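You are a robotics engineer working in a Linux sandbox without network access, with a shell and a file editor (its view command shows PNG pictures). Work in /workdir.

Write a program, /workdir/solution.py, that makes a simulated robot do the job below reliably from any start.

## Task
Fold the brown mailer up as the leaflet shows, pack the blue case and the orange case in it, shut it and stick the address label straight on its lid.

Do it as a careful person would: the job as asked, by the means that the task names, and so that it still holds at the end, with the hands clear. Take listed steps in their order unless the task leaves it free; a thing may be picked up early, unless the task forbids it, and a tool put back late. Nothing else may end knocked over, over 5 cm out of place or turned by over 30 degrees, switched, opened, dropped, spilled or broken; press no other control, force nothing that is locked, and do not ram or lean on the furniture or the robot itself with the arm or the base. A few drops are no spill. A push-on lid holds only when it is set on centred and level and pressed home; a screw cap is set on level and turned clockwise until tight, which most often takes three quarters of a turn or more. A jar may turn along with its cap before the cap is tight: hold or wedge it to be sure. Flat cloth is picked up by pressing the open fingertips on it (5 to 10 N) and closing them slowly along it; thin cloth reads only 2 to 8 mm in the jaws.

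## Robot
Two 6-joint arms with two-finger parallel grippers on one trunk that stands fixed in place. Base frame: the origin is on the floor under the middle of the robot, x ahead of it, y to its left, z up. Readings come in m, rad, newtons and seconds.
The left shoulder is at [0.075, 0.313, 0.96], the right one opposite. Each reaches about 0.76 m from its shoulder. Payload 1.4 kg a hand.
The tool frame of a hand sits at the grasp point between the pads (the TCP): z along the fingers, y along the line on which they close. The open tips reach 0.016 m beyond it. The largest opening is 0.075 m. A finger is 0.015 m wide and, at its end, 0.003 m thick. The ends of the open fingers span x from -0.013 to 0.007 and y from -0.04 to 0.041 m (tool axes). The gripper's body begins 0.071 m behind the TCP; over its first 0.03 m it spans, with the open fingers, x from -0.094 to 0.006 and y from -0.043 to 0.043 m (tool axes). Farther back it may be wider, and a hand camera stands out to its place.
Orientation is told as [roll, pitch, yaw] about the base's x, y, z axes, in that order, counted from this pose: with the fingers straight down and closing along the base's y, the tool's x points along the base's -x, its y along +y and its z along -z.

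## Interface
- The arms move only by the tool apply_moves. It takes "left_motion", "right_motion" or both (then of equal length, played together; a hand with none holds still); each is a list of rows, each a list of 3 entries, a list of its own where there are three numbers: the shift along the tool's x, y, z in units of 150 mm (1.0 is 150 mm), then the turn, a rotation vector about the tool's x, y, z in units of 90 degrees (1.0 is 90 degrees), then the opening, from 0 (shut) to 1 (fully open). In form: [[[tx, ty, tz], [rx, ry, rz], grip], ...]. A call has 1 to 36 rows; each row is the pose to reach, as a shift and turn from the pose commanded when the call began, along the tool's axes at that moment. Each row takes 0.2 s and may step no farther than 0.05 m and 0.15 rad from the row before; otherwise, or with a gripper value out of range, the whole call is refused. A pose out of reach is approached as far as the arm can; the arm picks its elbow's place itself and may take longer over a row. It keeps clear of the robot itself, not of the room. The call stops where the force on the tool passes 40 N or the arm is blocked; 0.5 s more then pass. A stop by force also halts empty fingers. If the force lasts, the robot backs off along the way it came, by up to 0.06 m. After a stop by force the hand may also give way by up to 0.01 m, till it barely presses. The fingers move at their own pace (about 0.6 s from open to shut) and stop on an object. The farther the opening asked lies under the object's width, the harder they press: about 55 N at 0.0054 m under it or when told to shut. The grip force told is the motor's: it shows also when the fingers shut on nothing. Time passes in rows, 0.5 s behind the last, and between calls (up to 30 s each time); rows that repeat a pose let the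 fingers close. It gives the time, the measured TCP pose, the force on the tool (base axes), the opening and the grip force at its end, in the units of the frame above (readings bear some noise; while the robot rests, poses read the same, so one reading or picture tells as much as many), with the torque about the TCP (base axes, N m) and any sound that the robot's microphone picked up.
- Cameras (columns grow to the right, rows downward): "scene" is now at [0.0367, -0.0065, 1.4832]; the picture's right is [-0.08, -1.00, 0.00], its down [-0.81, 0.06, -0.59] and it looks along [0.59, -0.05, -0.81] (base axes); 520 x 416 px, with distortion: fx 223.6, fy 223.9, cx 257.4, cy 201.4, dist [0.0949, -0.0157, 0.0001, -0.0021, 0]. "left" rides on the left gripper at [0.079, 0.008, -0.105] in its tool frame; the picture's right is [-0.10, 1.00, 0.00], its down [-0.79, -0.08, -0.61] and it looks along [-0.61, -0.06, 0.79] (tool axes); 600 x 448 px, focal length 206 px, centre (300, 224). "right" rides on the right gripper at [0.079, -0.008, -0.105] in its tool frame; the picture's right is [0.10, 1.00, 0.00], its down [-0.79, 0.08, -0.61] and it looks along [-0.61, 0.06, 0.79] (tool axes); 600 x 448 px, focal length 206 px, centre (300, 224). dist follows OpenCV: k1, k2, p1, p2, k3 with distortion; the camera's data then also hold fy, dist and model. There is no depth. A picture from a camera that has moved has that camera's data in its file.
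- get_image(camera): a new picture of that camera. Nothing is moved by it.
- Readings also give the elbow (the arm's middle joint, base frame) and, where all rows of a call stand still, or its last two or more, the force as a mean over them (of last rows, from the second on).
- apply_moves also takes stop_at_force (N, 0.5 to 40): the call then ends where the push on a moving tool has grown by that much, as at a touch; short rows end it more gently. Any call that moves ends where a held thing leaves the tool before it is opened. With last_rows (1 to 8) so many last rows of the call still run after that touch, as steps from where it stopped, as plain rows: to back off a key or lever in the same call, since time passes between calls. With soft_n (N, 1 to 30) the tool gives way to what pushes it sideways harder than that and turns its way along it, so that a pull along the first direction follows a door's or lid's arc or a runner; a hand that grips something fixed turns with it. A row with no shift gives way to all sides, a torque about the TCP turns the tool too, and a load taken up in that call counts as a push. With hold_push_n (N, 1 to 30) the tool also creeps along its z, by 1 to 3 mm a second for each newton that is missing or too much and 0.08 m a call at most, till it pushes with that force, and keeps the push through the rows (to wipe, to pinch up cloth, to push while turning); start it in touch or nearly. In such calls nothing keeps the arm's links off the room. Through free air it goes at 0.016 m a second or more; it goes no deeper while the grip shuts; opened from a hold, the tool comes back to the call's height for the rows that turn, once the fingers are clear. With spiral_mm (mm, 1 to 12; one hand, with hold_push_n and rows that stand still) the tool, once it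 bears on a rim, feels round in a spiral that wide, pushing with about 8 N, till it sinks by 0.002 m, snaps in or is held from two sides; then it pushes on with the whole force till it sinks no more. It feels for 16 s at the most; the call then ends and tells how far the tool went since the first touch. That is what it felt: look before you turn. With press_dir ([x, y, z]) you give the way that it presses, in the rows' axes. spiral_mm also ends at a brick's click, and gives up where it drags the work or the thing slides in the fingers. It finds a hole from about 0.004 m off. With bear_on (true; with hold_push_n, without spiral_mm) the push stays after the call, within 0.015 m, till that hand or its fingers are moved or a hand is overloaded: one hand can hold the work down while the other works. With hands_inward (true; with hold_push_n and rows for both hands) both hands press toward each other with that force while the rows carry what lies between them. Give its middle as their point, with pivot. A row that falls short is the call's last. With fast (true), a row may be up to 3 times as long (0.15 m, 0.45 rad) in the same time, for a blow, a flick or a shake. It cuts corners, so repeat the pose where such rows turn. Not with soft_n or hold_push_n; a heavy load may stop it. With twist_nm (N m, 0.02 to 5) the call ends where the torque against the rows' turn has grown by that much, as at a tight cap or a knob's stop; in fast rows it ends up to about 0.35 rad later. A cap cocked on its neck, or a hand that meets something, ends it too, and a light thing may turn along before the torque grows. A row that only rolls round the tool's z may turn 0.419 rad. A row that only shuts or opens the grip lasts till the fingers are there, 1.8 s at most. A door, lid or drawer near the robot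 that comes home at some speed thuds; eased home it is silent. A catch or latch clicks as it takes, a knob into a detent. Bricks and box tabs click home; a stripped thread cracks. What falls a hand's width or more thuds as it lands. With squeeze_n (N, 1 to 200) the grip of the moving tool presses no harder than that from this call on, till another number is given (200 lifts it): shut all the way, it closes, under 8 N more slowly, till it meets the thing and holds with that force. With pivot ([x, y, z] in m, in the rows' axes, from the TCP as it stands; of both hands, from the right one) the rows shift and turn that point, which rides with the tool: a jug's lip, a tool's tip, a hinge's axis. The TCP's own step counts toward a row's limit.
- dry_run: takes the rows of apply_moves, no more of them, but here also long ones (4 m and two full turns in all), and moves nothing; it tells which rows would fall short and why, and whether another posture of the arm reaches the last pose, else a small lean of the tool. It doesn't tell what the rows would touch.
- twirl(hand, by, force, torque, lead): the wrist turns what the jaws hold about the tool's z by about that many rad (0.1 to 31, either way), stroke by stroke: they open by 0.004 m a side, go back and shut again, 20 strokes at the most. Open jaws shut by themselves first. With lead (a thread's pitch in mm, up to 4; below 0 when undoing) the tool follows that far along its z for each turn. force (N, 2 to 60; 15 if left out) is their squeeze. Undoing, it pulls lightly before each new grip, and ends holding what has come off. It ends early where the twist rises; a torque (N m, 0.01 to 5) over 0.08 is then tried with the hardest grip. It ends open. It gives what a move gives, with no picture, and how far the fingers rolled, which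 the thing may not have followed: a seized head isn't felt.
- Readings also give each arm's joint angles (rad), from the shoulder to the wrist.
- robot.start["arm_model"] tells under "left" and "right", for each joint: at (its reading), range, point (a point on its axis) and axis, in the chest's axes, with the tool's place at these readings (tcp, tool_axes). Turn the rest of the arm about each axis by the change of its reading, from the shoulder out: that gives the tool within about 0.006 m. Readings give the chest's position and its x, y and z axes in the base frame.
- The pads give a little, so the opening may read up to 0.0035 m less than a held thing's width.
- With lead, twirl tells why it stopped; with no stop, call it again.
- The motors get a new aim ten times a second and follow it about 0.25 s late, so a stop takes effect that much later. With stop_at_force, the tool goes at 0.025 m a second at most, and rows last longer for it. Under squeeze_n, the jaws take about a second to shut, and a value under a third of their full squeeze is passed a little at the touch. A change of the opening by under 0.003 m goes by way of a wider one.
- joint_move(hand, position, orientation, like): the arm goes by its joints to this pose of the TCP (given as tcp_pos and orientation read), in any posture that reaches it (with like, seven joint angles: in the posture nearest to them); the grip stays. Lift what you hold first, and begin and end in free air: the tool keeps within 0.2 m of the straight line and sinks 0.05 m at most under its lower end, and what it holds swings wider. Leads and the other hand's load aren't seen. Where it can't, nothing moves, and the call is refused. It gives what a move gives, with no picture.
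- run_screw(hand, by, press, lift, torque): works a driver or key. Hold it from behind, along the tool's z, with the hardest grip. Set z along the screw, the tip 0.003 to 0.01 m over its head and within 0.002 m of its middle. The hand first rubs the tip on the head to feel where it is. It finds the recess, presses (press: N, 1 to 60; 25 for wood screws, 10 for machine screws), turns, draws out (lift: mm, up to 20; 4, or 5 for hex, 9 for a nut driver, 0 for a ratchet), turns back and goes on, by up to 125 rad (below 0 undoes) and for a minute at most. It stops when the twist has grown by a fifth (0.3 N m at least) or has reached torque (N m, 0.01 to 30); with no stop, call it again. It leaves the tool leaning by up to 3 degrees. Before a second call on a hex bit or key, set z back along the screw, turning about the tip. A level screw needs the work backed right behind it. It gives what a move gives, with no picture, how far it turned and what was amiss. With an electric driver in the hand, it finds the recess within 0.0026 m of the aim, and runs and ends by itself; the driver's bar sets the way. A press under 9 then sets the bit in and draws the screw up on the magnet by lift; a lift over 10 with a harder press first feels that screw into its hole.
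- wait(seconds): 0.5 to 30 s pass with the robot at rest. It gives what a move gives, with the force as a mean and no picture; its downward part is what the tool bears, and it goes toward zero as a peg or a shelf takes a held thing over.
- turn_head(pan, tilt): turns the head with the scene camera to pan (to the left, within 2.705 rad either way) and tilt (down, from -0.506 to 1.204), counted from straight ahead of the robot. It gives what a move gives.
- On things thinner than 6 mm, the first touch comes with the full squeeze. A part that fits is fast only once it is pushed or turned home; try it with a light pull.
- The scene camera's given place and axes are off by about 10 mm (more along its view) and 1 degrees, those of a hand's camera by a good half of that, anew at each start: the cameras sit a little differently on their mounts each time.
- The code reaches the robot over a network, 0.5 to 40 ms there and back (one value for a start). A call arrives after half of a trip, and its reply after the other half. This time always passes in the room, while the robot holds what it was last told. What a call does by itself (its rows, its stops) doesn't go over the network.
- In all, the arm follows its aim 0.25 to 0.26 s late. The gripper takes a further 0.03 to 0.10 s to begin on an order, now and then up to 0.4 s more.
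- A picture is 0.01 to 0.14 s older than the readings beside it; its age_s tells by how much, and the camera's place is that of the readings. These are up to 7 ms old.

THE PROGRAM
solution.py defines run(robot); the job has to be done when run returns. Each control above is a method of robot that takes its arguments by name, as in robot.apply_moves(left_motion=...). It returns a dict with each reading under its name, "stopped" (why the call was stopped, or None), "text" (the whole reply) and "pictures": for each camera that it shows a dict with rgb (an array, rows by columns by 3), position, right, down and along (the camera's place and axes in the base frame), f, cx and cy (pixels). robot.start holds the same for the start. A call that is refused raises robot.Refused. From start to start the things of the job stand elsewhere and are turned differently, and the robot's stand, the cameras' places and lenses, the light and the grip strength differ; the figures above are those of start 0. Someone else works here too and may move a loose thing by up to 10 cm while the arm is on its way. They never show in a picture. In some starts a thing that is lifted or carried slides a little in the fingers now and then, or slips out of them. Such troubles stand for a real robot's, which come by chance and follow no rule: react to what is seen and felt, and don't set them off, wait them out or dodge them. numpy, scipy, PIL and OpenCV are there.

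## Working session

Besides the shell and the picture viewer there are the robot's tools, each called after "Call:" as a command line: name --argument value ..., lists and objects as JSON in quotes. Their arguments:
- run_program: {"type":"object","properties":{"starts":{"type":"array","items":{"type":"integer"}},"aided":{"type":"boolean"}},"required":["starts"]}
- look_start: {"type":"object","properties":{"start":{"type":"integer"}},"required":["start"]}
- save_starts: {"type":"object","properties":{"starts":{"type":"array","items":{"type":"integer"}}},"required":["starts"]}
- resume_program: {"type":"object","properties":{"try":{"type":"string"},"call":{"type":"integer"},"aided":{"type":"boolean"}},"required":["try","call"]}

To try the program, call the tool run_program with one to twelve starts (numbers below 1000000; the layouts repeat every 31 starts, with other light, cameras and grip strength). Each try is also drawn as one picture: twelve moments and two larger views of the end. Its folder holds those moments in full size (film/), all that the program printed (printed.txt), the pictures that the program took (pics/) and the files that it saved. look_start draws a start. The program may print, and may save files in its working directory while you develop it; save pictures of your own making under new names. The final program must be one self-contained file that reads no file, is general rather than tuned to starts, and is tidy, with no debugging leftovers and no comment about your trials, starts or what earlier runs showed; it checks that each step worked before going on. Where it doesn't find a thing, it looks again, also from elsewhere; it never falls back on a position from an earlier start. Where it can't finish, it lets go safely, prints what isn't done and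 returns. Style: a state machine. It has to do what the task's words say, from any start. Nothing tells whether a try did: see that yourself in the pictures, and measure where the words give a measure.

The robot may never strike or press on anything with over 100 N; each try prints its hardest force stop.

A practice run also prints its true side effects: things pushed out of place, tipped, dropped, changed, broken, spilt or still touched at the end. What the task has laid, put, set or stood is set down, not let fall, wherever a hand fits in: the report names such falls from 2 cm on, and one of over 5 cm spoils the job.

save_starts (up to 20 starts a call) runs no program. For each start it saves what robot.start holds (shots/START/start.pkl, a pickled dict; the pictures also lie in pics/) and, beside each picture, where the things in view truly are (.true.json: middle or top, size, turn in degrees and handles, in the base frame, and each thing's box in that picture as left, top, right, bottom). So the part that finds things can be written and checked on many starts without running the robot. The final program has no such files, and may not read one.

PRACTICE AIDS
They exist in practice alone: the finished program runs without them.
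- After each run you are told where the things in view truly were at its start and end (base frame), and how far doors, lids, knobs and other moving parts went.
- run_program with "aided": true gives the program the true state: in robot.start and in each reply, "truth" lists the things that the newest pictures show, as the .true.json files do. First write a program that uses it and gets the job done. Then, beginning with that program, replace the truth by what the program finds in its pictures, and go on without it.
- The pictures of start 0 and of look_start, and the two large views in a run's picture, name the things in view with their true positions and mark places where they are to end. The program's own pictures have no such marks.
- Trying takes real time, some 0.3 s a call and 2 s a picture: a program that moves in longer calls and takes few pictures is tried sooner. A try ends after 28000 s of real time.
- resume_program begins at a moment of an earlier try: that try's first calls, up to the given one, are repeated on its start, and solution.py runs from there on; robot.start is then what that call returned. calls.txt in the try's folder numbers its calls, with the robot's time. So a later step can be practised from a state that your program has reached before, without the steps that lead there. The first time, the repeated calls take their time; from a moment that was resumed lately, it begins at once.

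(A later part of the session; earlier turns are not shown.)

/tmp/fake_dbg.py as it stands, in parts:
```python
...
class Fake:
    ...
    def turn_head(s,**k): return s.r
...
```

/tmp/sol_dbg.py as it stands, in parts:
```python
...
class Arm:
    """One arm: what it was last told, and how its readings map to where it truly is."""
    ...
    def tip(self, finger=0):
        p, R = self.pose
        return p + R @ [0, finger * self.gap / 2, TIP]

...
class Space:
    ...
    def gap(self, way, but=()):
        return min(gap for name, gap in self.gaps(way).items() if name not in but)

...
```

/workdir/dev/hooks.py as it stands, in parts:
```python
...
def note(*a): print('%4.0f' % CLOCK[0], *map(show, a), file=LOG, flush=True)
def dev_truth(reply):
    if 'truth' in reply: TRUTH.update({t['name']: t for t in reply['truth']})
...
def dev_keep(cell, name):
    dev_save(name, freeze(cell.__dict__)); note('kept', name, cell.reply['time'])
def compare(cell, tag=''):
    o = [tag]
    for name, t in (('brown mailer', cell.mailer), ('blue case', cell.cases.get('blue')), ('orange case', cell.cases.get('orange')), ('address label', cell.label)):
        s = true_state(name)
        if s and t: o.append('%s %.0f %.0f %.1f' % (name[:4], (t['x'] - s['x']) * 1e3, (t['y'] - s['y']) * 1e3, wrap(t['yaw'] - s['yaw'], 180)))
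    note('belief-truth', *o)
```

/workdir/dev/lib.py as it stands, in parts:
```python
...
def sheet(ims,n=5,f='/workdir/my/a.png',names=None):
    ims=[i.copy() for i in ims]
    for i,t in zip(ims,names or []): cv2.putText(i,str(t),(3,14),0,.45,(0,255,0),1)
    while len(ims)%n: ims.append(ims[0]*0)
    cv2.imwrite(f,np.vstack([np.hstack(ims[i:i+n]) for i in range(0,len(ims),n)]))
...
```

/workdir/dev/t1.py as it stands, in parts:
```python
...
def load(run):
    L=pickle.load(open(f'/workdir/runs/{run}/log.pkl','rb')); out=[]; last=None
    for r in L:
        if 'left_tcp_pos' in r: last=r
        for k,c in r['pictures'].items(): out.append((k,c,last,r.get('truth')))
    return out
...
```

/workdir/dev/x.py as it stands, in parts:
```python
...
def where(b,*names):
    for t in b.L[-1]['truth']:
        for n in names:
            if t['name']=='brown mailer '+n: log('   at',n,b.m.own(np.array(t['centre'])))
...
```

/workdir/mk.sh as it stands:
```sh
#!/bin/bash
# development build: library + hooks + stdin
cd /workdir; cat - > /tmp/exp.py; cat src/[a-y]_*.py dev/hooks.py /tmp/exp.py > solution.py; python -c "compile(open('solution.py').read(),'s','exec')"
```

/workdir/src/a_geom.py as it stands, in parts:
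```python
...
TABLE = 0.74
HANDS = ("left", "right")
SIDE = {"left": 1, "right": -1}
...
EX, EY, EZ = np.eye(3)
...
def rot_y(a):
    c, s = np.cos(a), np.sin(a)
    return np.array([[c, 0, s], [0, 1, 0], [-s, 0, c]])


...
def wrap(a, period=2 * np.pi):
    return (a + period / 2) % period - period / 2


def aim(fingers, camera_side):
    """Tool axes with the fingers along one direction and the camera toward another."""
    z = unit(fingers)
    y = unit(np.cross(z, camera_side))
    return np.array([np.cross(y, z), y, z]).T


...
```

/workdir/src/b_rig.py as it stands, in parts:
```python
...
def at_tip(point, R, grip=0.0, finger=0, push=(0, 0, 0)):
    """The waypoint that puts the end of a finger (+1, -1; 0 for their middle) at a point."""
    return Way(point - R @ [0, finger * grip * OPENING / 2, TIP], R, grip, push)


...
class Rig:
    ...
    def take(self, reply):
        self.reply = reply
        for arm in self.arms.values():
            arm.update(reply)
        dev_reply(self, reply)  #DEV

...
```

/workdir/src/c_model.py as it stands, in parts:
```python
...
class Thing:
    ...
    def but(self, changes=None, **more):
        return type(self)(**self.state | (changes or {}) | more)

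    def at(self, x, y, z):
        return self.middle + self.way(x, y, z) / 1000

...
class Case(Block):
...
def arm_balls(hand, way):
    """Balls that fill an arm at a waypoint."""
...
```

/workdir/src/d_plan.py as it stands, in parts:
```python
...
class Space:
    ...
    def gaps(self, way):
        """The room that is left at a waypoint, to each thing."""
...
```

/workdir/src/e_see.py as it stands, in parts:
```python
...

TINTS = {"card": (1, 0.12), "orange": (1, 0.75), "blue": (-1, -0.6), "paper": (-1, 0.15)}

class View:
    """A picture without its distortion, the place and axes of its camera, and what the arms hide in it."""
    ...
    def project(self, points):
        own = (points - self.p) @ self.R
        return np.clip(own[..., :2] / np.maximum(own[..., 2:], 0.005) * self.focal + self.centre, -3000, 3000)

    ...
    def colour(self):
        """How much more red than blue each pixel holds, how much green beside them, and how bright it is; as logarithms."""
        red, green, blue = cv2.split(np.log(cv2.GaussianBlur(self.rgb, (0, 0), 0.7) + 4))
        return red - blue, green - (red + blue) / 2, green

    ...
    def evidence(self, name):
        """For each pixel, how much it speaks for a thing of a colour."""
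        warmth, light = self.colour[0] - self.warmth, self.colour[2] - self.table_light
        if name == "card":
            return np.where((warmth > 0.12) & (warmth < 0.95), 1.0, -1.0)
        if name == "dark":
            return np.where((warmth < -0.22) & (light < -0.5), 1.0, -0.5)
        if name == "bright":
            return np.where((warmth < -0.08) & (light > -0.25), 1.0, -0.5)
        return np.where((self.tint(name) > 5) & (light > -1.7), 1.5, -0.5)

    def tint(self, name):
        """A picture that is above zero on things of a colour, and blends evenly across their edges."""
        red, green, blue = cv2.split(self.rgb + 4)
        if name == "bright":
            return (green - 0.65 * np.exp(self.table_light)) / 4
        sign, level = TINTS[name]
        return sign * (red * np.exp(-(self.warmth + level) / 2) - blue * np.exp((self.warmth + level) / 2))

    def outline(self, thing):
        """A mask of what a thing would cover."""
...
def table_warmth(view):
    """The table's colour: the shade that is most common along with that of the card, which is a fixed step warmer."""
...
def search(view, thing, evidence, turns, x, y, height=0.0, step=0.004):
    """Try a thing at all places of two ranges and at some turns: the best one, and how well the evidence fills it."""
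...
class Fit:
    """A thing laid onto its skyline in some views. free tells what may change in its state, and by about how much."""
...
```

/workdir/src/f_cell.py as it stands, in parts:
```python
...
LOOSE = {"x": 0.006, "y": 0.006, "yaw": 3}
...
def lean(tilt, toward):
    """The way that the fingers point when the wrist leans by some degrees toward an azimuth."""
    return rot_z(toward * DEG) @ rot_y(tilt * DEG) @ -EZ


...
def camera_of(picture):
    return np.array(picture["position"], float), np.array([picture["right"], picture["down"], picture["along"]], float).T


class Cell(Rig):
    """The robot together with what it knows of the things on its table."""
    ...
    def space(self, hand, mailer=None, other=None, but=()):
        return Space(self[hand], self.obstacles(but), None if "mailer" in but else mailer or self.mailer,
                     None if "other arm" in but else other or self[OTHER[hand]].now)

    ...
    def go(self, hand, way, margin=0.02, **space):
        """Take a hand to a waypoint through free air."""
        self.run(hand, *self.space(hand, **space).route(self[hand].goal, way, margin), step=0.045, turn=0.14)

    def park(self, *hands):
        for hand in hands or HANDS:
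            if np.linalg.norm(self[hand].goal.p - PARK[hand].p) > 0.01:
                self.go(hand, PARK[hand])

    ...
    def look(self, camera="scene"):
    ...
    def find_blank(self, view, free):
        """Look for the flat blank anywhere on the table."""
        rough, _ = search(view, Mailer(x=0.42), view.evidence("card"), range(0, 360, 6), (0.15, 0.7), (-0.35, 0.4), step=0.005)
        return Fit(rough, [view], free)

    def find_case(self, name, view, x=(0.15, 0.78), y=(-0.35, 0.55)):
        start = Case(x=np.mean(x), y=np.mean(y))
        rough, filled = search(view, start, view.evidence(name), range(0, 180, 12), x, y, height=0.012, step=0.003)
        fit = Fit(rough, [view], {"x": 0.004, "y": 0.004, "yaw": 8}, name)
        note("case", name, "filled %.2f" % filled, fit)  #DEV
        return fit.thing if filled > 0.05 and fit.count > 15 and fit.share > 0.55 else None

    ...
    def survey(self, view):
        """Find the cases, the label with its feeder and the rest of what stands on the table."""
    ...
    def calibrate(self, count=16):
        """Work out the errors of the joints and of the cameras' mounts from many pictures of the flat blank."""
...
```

```bash
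cd /workdir; for f in t6 t7 t8 t9; do echo "## $f"; cat dev/$f.py; done; cat dev/fake.py; python - <<'E'
import json
d=json.load(open('/workdir/shots/3/pics/000_scene.true.json')) if __import__('os').path.exists('/workdir/shots/3/pics/000_scene.true.json') else None
print(json.dumps(d)[:1500])
E
ls shots/3 shots/3/pics
```

```text
## t6
from t3 import *
def find_tips(rgb):
    g=rgb.astype(np.float32).mean(2)
    top=150; roi=g[top:250,190:410]
    dark=np.percentile(roi,5); bright=np.percentile(roi[:60],60)
    mask=(roi<dark+0.42*(bright-dark)).astype(np.uint8)
    mask=cv2.morphologyEx(mask,cv2.MORPH_OPEN,np.ones((3,3),np.uint8))
    n,lab=cv2.connectedComponents(mask); tips=[]
    for lo,hi in ((15,80),(145,205)):
        ids=lab[-1,lo:hi]; ids=ids[ids>0]
        if not len(ids): return None
        ys,xs=np.nonzero(lab==np.bincount(ids).argmax()); y0=ys.min(); x0=int(round(xs[ys<=y0+1].mean()))+190; y0+=top
        if y0<top+8: return None
        patch=g[y0-6:y0+7,x0-11:x0+12]
        bg=np.r_[patch[1:4,5:-5].ravel(),patch[3:8,3:6].ravel(),patch[3:8,-6:-3].ravel()]
        fg=np.percentile(g[y0+6:y0+12,x0-5:x0+6],25)
        if bg.std()>0.1*(np.median(bg)-fg): return None
        a=np.clip((np.median(bg)-patch)/(np.median(bg)-fg),-0.2,1)[:,4:-4]; w=a.sum(1)
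        k=np.argmax(w>2.0); v=k-1+(2.0-w[k-1])/(w[k]-w[k-1])
        a2=np.clip(a-0.15,0,1); cx=(a2*np.arange(-7,8)).sum(1)/(a2.sum(1)+1e-9)
        tips.append([x0+np.interp(v+2,np.arange(13),cx),y0-6+v])
    return np.array(tips)
if __name__=='__main__':
    for run in RUNS:
        for h in SIDE:
            T=[find_tips(c['rgb']) for k,c,r,_ in load(run) if k==h and r[h+'_finger_gap']>0.07]
            print(run,h,[t.ravel().round(1).tolist() for t in T if t is not None])
    for h in SIDE:
        A=[];B=[]
        for s in range(31):
            d=pickle.load(open(f'/workdir/shots/{s}/start.pkl','rb')); c=d['pictures'][h]; R=R_of(d[h+'_orientation']); p=np.array(d[h+'_tcp_pos'])
            B.append(np.r_[R.T@(c['position']-p),Rot.from_matrix(R.T@cam_R(c)).as_rotvec()])
            t=find_tips(c['rgb'])
            if t is None: continue
            c2=dict(c,position=R.T@(c['position']-p),right=R.T@c['right'],down=R.T@c['down'],along=R.T@c['along'])
            A.append(on_plane(c2,t,0.016)[:,:2].ravel())
        print(h,len(A),np.mean(A,0),np.std(A,0),np.mean(B,0),np.std(B,0))
## t7
from t1 import *
P=load('009_start26'); o=[]
def view(i,axis,off):
    k,c,r,_=P[i]; R=R_of(r['right_orientation']); p=np.array(r['right_tcp_pos']); res=0.0004
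    A,Z=np.meshgrid(np.arange(-0.13,0.1,res) if axis==0 else np.arange(-0.08,0.08,res),np.arange(-0.25,0.04,res))
    X=np.stack([A,A*0+off,Z] if axis==0 else [A*0+off,A,Z],-1)@R.T+p
    uv=project(c,X).astype(np.float32); im=cv2.remap(c['rgb'][...,::-1],uv[...,0],uv[...,1],cv2.INTER_CUBIC)
    im=(255*(im/255.)**0.55).astype(np.uint8)
    for j in range(0,im.shape[0],25): im[j,::3]=(0,160,0)
    for j in range(0,im.shape[1],25): im[::3,j]=(0,160,0)
    a0=int((0.13 if axis==0 else 0.08)/res); im[:,a0]=(0,0,255); im[625]=(0,0,255)
    return im
cv2.imwrite('/workdir/my/a.png',np.hstack([view(2,0,0.0),view(4,1,0.003),view(6,1,0.003)]))
## t8
from t3 import *
import re
for run in RUNS:
    rows={'left':[],'right':[]}
    for l in open(f'/workdir/runs/{run}/printed.txt'):
        m=re.match(r'(\w+) cmd \[(.*?)\] err \[(.*?)\] rot \[(.*?)\]',l)
        if m: rows[m[1]].append([np.array(m[i].split(),float) for i in(2,3,4)])
    L=[r for r in pickle.load(open(f'/workdir/runs/{run}/log.pkl','rb')) if 'left_tcp_pos' in r]
    for h in SIDE:
        E=[];Q=[]
        for p,e,ro in rows[h]:
            r=min(L,key=lambda r:np.linalg.norm(r[h+'_tcp_pos']-(p+e))); R=R_of(r[h+'_orientation'])
            qm=ik(h,p+e,R); qc=ik(h,p,ex(-ro)@R); E.append(qm-qc); Q.append(qc)
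        E=np.array(E)[1:]; dq=np.diff(Q,axis=0); out=[]
        for j in range(6):
            s=np.sign(dq[:,j]); u=abs(dq[:,j])>0.04; A=np.c_[s,s*0+1][u]; x=np.linalg.lstsq(A,E[u,j],rcond=None)[0]
            out.append('%5.1f %5.1f %4.1f'%(x[0]*1e3,x[1]*1e3,(E[u,j]-A@x).std()*1e3))
        print(run,h.ljust(5),' | '.join(out))
## t9
from t6 import *
from t4 import *
TIP=np.array([[0.005,-0.039,0.016],[0.005,0.039,0.016]])
for run in RUNS:
  for h in SIDE:
    P=[(c,r) for k,c,r,_ in load(run) if k==h and r[h+'_finger_gap']>0.07]
    T=np.median([t for t in (find_tips(c['rgb']) for c,r in P) if t is not None],0)
    c,r=P[0]; R=R_of(r[h+'_orientation']); p=np.array(r[h+'_tcp_pos'])
    x=least_squares(lambda x:(project(c,(TIP+x)@R.T+p)-T).ravel(),np.zeros(3))
    D=DD[run,h]; E=np.array([pt+Rt@x.x-p for q,p,R,pt,Rt,r in D])*1000
    print(run,h,'tp',(x.x*1000).round(1),x.fun.round(1),'true tcp - read: mean',E.mean(0).round(1),'std',E.std(0).round(1))
    if run=='008_start13' and h=='left':
        for (q,p,R,pt,Rt,r),e in zip(D,E): print(q.round(2),p.round(2),rpy_of(R).round(1),e.round(1),np.degrees(rv(Rt@R.T)).round(1))
# kinematic smoke test of solution.py: no physics
import sys,os,pickle,json,glob,re,numpy as np
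from scipy.spatial.transform import Rotation as Rot
os.makedirs('/tmp/fake',exist_ok=True); os.chdir('/tmp/fake'); open('log.txt','w')
src=open('/workdir/solution.py').read(); DOWN=np.diag([-1.,1,-1])
class Fake:
    class Refused(Exception): pass
    def __init__(s):
        s.start=pickle.load(open('/workdir/shots/13/start.pkl','rb'))
        T={t['name']:t for f in glob.glob('/workdir/shots/13/pics/*.true.json') for t in json.load(open(f))['things']}
        k=re.search(r"restore\('(/[^']+)'\)",src)
        if k:
            d=pickle.load(open(k[1],'rb')); x,y,a,f=d['m']; T={'brown mailer':dict(T['brown mailer'],centre=[x,y,0.741],yaw=np.degrees(a))}
            for h in('left','right'):
                s.start[h+'_tcp_pos']=d[h]['told'][0]; s.start[h+'_orientation']=Rot.from_matrix(d[h]['told'][1]@DOWN).as_euler('xyz')
        s.start['truth']=list(T.values()); s.r=dict(s.start,text='',stopped=None); s.t=0
    def apply_moves(s,**k):
        s.r=dict(s.r)
        for h in('left','right'):
            if h+'_motion' in k:
                rows=k[h+'_motion']; assert len(rows)<=36; t,r,g=rows[-1]; R=Rot.from_euler('xyz',s.r[h+'_orientation']).as_matrix()@DOWN
                s.r[h+'_tcp_pos']=np.array(s.r[h+'_tcp_pos'])+R@t*0.15; s.r[h+'_orientation']=Rot.from_matrix(R@Rot.from_rotvec(np.array(r)*np.pi/2).as_matrix()@DOWN).as_euler('xyz'); s.r[h+'_finger_gap']=g*0.075
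        s.t+=0.2*len(rows)+0.5; return s.r
    def get_image(s,camera): return s.r
    def turn_head(s,**k): return s.r
    def wait(s,seconds): s.t+=seconds; return s.r
g={}; exec(compile(src,'/workdir/solution.py','exec'),g); g['FAKE']=True; f=Fake()
try: g['run'](f)
finally:
    for l in open('log.txt'):
        if len(sys.argv)>1 or 'tight' in l or 'CHECK' in l: print(l[:200],end='' if len(l)<=200 else '\n')
    print('fake time %.0f'%f.t)
{"time_s": 0.0, "things": [{"name": "brown mailer", "centre": [0.417, -0.071, 0.741], "size": [0.166, 0.099, 0.003], "yaw": -56.0, "tilt": 0, "foot_top_z": [0.74, 0.743], "box": [214, 193, 275, 247]}, {"name": "blue case", "centre": [0.37, 0.2, 0.748], "size": [0.044, 0.078, 0.017], "yaw": -42.0, "tilt": 0, "foot_top_z": [0.74, 0.757], "box": [137, 237, 170, 261]}, {"name": "brown mailer inside", "top": [0.421, -0.068, 0.743], "size": [0.122, 0.072], "yaw": -56.0}, {"name": "orange case", "centre": [0.567, 0.16, 0.748], "size": [0.044, 0.078, 0.017], "yaw": 106.0, "tilt": 0, "foot_top_z": [0.74, 0.757]}, {"name": "address label", "centre": [0.553, -0.394, 0.815], "size": [0.05, 0.07, 0.0], "yaw": -61.0, "tilt": 0, "foot_top_z": [0.815, 0.816], "box": [322, 145, 348, 166]}, {"name": "brown mailer left inner wall", "centre": [0.322, 0.072, 0.741], "handles": [[0.311, 0.088, 0.741]], "moves": "turns", "axis": [0.83, 0.56, 0.0], "pivot": [0.337, 0.05, 0.741], "now": -0.0, "shut_open": [90.0, 0.0], "box": [184, 239, 219, 273]}, {"name": "brown mailer left wall top", "centre": [0.338, 0.047, 0.741], "moves": "turns", "axis": [0.83, 0.56, 0.0], "pivot": [0.34, 0.044, 0.741], "now": -0.0, "shut_open": [90.0, 0.0], "box": [198, 237, 221, 260]}, {"name": "brown mailer left outer wall", "centre": [0.356, 0.022, 0.741], "moves": "turns", "axis":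 [0.83, 0.56, 0.0], "pivot": [0.371, -0.001, 0.741], "now": -0.0, "shut_open": [90.0, 0.0], "box": [199, 225, 236, 260]}, {"name": "brown mailer 
shots/3:
pics
start.pkl

shots/3/pics:
000_left.json
000_left.png
000_left.true.json
000_right.json
000_right.png
000_right.true.json
000_scene.json
000_scene.png
000_scene.true.json
```

```bash
cd /workdir; cat > /tmp/c.py <<'E'
import sys; sys.path.insert(0,'/workdir/dev')
from lib import *
ims=[];names=[]
for s in range(31):
    d=pickle.load(open(f'/workdir/shots/{s}/start.pkl','rb')); T={t['name']:t for t in json.load(open(f'/workdir/shots/{s}/pics/000_scene.true.json'))['things']}
    pic=d['pictures']['scene']; arms={h:Arm(h,d) for h in HANDS}
    v=View(pic,*camera_of(pic),None,np.vstack([arm_balls(h,arms[h].now) for h in HANDS])); v.warmth=table_warmth(v)
    for n in CASES:
        t=T.get(n+' case')
        if not t or 'box' not in t: continue
        c=Case(x=t['centre'][0],y=t['centre'][1],yaw=t['yaw']); l,tp,r,b=t['box']; u=v.project(c.at(0,0,10))
        x,y=np.int32(u); im=np.uint8(np.clip(v.rgb[y-25:y+25,x-25:x+25,::-1],0,255))
        if im.shape[:2]!=(50,50): continue
        w=(v.colour[0]-v.warmth)[y-25:y+25,x-25:x+25]
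        if s<12: ims.append(cv2.resize(im,(200,200),interpolation=cv2.INTER_NEAREST)); names.append('%d %s'%(s,n))
        print(s,n,np.round(np.percentile(w,[1,4,8] if n=='blue' else [99,96,92]),2),end=' | ')
sheet(ims,6,names=names)
E
python - <<'E'
import re
s=open('/tmp/c.py').read().replace("np.round(np.percentile(w,[1,4,8] if n=='blue' else [99,96,92]),2)","' '.join('%.2f'%a for a in np.percentile(w,[1,4,8] if n=='blue' else [99,96,92]))")
open('/tmp/c.py','w').write(s)
E
python /tmp/c.py
```

```text
0 blue -0.95 -0.53 -0.25 | 0 orange 0.88 0.42 0.12 | 1 blue -0.70 -0.26 -0.20 | 1 orange 0.86 0.33 0.16 | 2 blue -0.83 -0.37 -0.20 | 2 orange 0.87 0.56 0.26 | 3 blue -1.03 -0.70 -0.42 | 4 blue -0.85 -0.48 -0.25 | 4 orange 0.70 0.27 0.24 | 5 blue -0.74 -0.39 -0.23 | 5 orange 0.95 0.57 0.22 | 6 blue -0.70 -0.23 -0.20 | 6 orange 0.94 0.64 0.26 | 7 orange 0.82 0.48 0.16 | 8 blue -0.92 -0.47 -0.24 | 8 orange 0.84 0.42 0.25 | 9 blue -0.99 -0.71 -0.41 | 9 orange 0.78 0.18 0.03 | 10 blue -1.12 -0.81 -0.47 | 10 orange 1.01 0.56 0.22 | 11 blue -0.83 -0.50 -0.28 | 11 orange 0.96 0.45 0.23 | 12 blue -0.87 -0.48 -0.27 | 12 orange 0.34 0.06 0.04 | 13 orange 0.51 0.25 0.23 | 14 orange 0.69 0.17 0.03 | 15 blue -0.94 -0.55 -0.24 | 15 orange 0.61 0.04 0.02 | 16 blue -0.83 -0.45 -0.24 | 17 blue -0.72 -0.38 -0.24 | 17 orange 0.56 0.27 0.11 | 18 blue -0.70 -0.35 -0.20 | 18 orange 0.60 0.15 0.02 | 19 blue -0.97 -0.55 -0.22 | 19 orange 0.98 0.43 0.18 | 20 blue -0.87 -0.52 -0.23 | 20 orange 0.81 0.48 0.18 | 21 blue -0.83 -0.38 -0.20 | 21 orange 0.35 0.03 0.02 | 22 blue -0.89 -0.55 -0.22 | 23 blue -1.01 -0.60 -0.34 | 23 orange 0.93 0.46 0.21 | 24 blue -0.93 -0.60 -0.24 | 24 orange 0.38 0.04 0.03 | 25 blue -0.99 -0.58 -0.24 | 25 orange 0.91 0.41 0.25 | 26 blue -0.89 -0.50 -0.21 | 26 orange 0.91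 0.44 0.12 | 27 orange 0.96 0.47 0.22 | 28 blue -0.51 -0.22 -0.20 | 28 orange 0.80 0.55 0.19 | 29 blue -0.44 -0.21 -0.20 | 29 orange 0.90 0.46 0.25 | 30 blue -1.11 -0.78 -0.46 | 30 orange 1.04 0.69 0.26 | 
```

View /workdir/my/a.png

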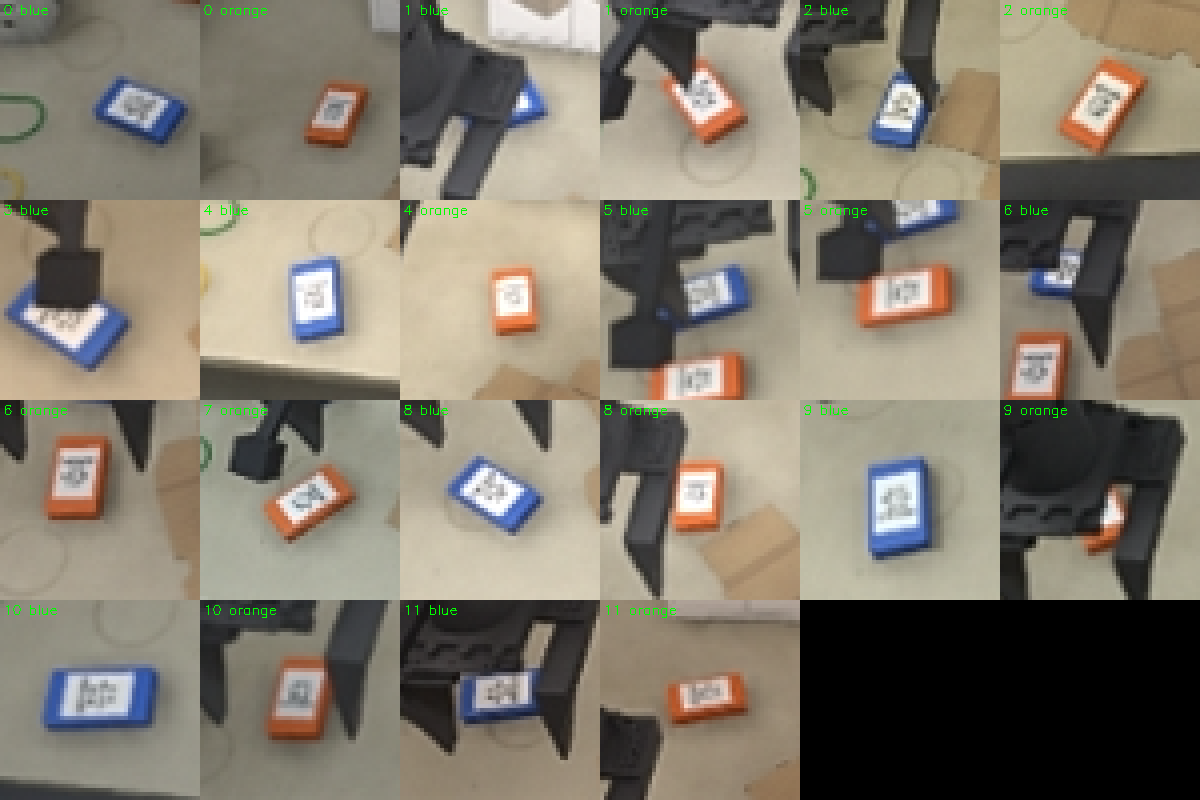

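```bash
cd /workdir; python - <<'E'
import re
s=open('src/e_see.py').read()
s=s.replace('''TINTS = {"card": (1, 0.12), "orange": (1, 0.75), "blue": (-1, -0.6), "paper": (-1, 0.15)}''',
'''# For each colour: a strong and a weak channel, and the logarithm of their ratio (per unit of the table's warmth, and beyond).
TINTS = {"card": (0, 2, 1, 0.12), "orange": (0, 1, 0.4, 0.33), "blue": (2, 0, -1, 0.38), "paper": (2, 0, -1, -0.15)}''')
s=s.replace('''        return np.where((self.tint(name) > 5) & (light > -1.7), 1.5, -0.5)''','''        return np.where((self.tint(name) > 8) & (light > -1.7), 1.0, 0.0)''')
s=s.replace('''        red, green, blue = cv2.split(self.rgb + 4)
        if name == "bright":
            return (green - 0.65 * np.exp(self.table_light)) / 4
        sign, level = TINTS[name]
        return sign * (red * np.exp(-(self.warmth + level) / 2) - blue * np.exp((self.warmth + level) / 2))''','''        channels = cv2.split(self.rgb + 4)
        if name == "bright":
            return (channels[1] - 0.65 * np.exp(self.table_light)) / 4
        strong, weak, share, beyond = TINTS[name]
        ratio = np.exp((share * self.warmth + beyond) / 2)
        return channels[strong] / ratio - channels[weak] * ratio''')
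open('src/e_see.py','w').write(s)
E
cat > /tmp/c.py <<'E'
import sys; sys.path.insert(0,'/workdir/dev')
from lib import *
ims=[];names=[]
for s in range(31):
    d=pickle.load(open(f'/workdir/shots/{s}/start.pkl','rb')); T={t['name']:t for t in json.load(open(f'/workdir/shots/{s}/pics/000_scene.true.json'))['things']}
    pic=d['pictures']['scene']; arms={h:Arm(h,d) for h in HANDS}
    v=View(pic,*camera_of(pic),None,np.vstack([arm_balls(h,arms[h].now) for h in HANDS])); v.warmth=table_warmth(v)
    for n in CASES:
        t=T.get(n+' case')
        if not t or 'box' not in t: continue
        c=Case(x=t['centre'][0],y=t['centre'][1],yaw=t['yaw']); o=v.outline(c)>0
        if v.open[o].mean()<0.9: continue
        x,y=(0.15, 0.78),(-0.35, 0.55)
        rough, filled = search(v, Case(x=np.mean(x), y=np.mean(y)), v.evidence(n), range(0, 180, 12), x, y, height=0.012, step=0.003)
        f = Fit(rough, [v], {"x": 0.004, "y": 0.004, "yaw": 8}, n); k=f.thing
        print(s,n[0],'%.2f n%d %.2f d %.0f %.0f %.0f'%(filled,f.count,f.share,(k['x']-c['x'])*1e3,(k['y']-c['y'])*1e3,wrap(k['yaw']-c['yaw'],180)),end=' | ')
E
python /tmp/c.py
```

```text
0 b 0.39 n37 0.64 d -10 -38 0 | 0 o 0.31 n39 0.67 d -17 -38 -3 | 2 o 0.23 n35 0.60 d -2 1 -0 | 4 b 0.41 n47 0.81 d 9 -10 -2 | 4 o 0.24 n19 0.33 d 7 -11 -0 | 6 o 0.27 n25 0.96 d 23 30 0 | 8 b 0.35 n32 0.70 d 10 13 2 | 9 b 0.47 n44 0.81 d 0 4 -1 | 10 b 0.42 n46 0.79 d 6 5 2 | 11 o 0.40 n39 0.74 d 10 0 -0 | 19 b 0.45 n40 0.89 d -6 -6 -1 | 20 o 0.30 n41 0.71 d 1 -6 -1 | 23 b 0.44 n45 0.78 d -10 4 -1 | 24 b 0.47 n45 0.78 d -11 4 1 | 25 b 0.47 n42 0.81 d -1 -4 1 | 25 o 0.32 n28 0.48 d 1 -3 0 | 26 b 0.48 n46 0.79 d -10 4 -0 | 26 o 0.30 n36 0.62 d -10 4 1 | 28 o 0.29 n44 0.76 d 11 -13 -0 | 
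```

```bash
cd /workdir; python - <<'E'
s=open('src/f_cell.py').read()
s=s.replace("filled > 0.05 and fit.count > 15 and fit.share > 0.55","filled > 0.15 and fit.count > 12 and fit.share > 0.28")
open('src/f_cell.py','w').write(s)
E
./mk.sh <<'E'
def run(robot):
    c=Cell(robot); dev_truth(robot.start)
    try:
        c.take(robot.turn_head(pan=0.0,tilt=1.0)); c.park('right','left')
        v=c.look(); f=c.find_blank(v,LOOSE); note('blank',f); c.mailer=f.thing
        c.survey(v); compare(c,'first'); note('edge',float(c.bench.edge))
        c.calibrate(14)
        v=c.look(); c.survey(v); compare(c,'after'); dev_keep(c,'cal')
        for h in HANDS:
            sp=c.space(h); out=[]; rnd=np.random.default_rng(2)
            for tilt,tow in ((0,0),(45,SIDE[h]*130),(55,180),(40,SIDE[h]*70)):
                for _ in range(200):
                    p=np.array([rnd.uniform(c.bench.edge+.04,0.58),SIDE[h]*rnd.uniform(-0.05,0.25),TABLE]); R=aim(lean(tilt,tow),[-1,0,0] if tow!=180 else [0,SIDE[h],0])@rot_y(0)
                    w=at_tip(p,R,0)
                    if sp.gap(w,['table'])>0.015 and sp.gaps(w)['table']>-0.004: break
                else: continue
                c.go(h,w.but(EZ*.03)); c.run(h,w.but(EZ*.012),rest=1); z=[c[h].tip()[2]-TABLE-.012]
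                c.run(h,w,w.but(push=[0,0,-3]),step=0.005,rest=1); z.append(c[h].tip()[2]-TABLE); c.run(h,w.but(push=[0,0,-10]),rest=1); z.append(c[h].tip()[2]-TABLE)
                c.run(h,w,w.but(EZ*.03),ramp=5); note('touch',h,tilt,tow,p[:2]*1000,np.array(z)*1000,'ballz %.1f'%(sp.gaps(w)['table']*1000))
            c.park(h)
    except Exception: note(traceback.format_exc())
E
```

```text
(no output)
```

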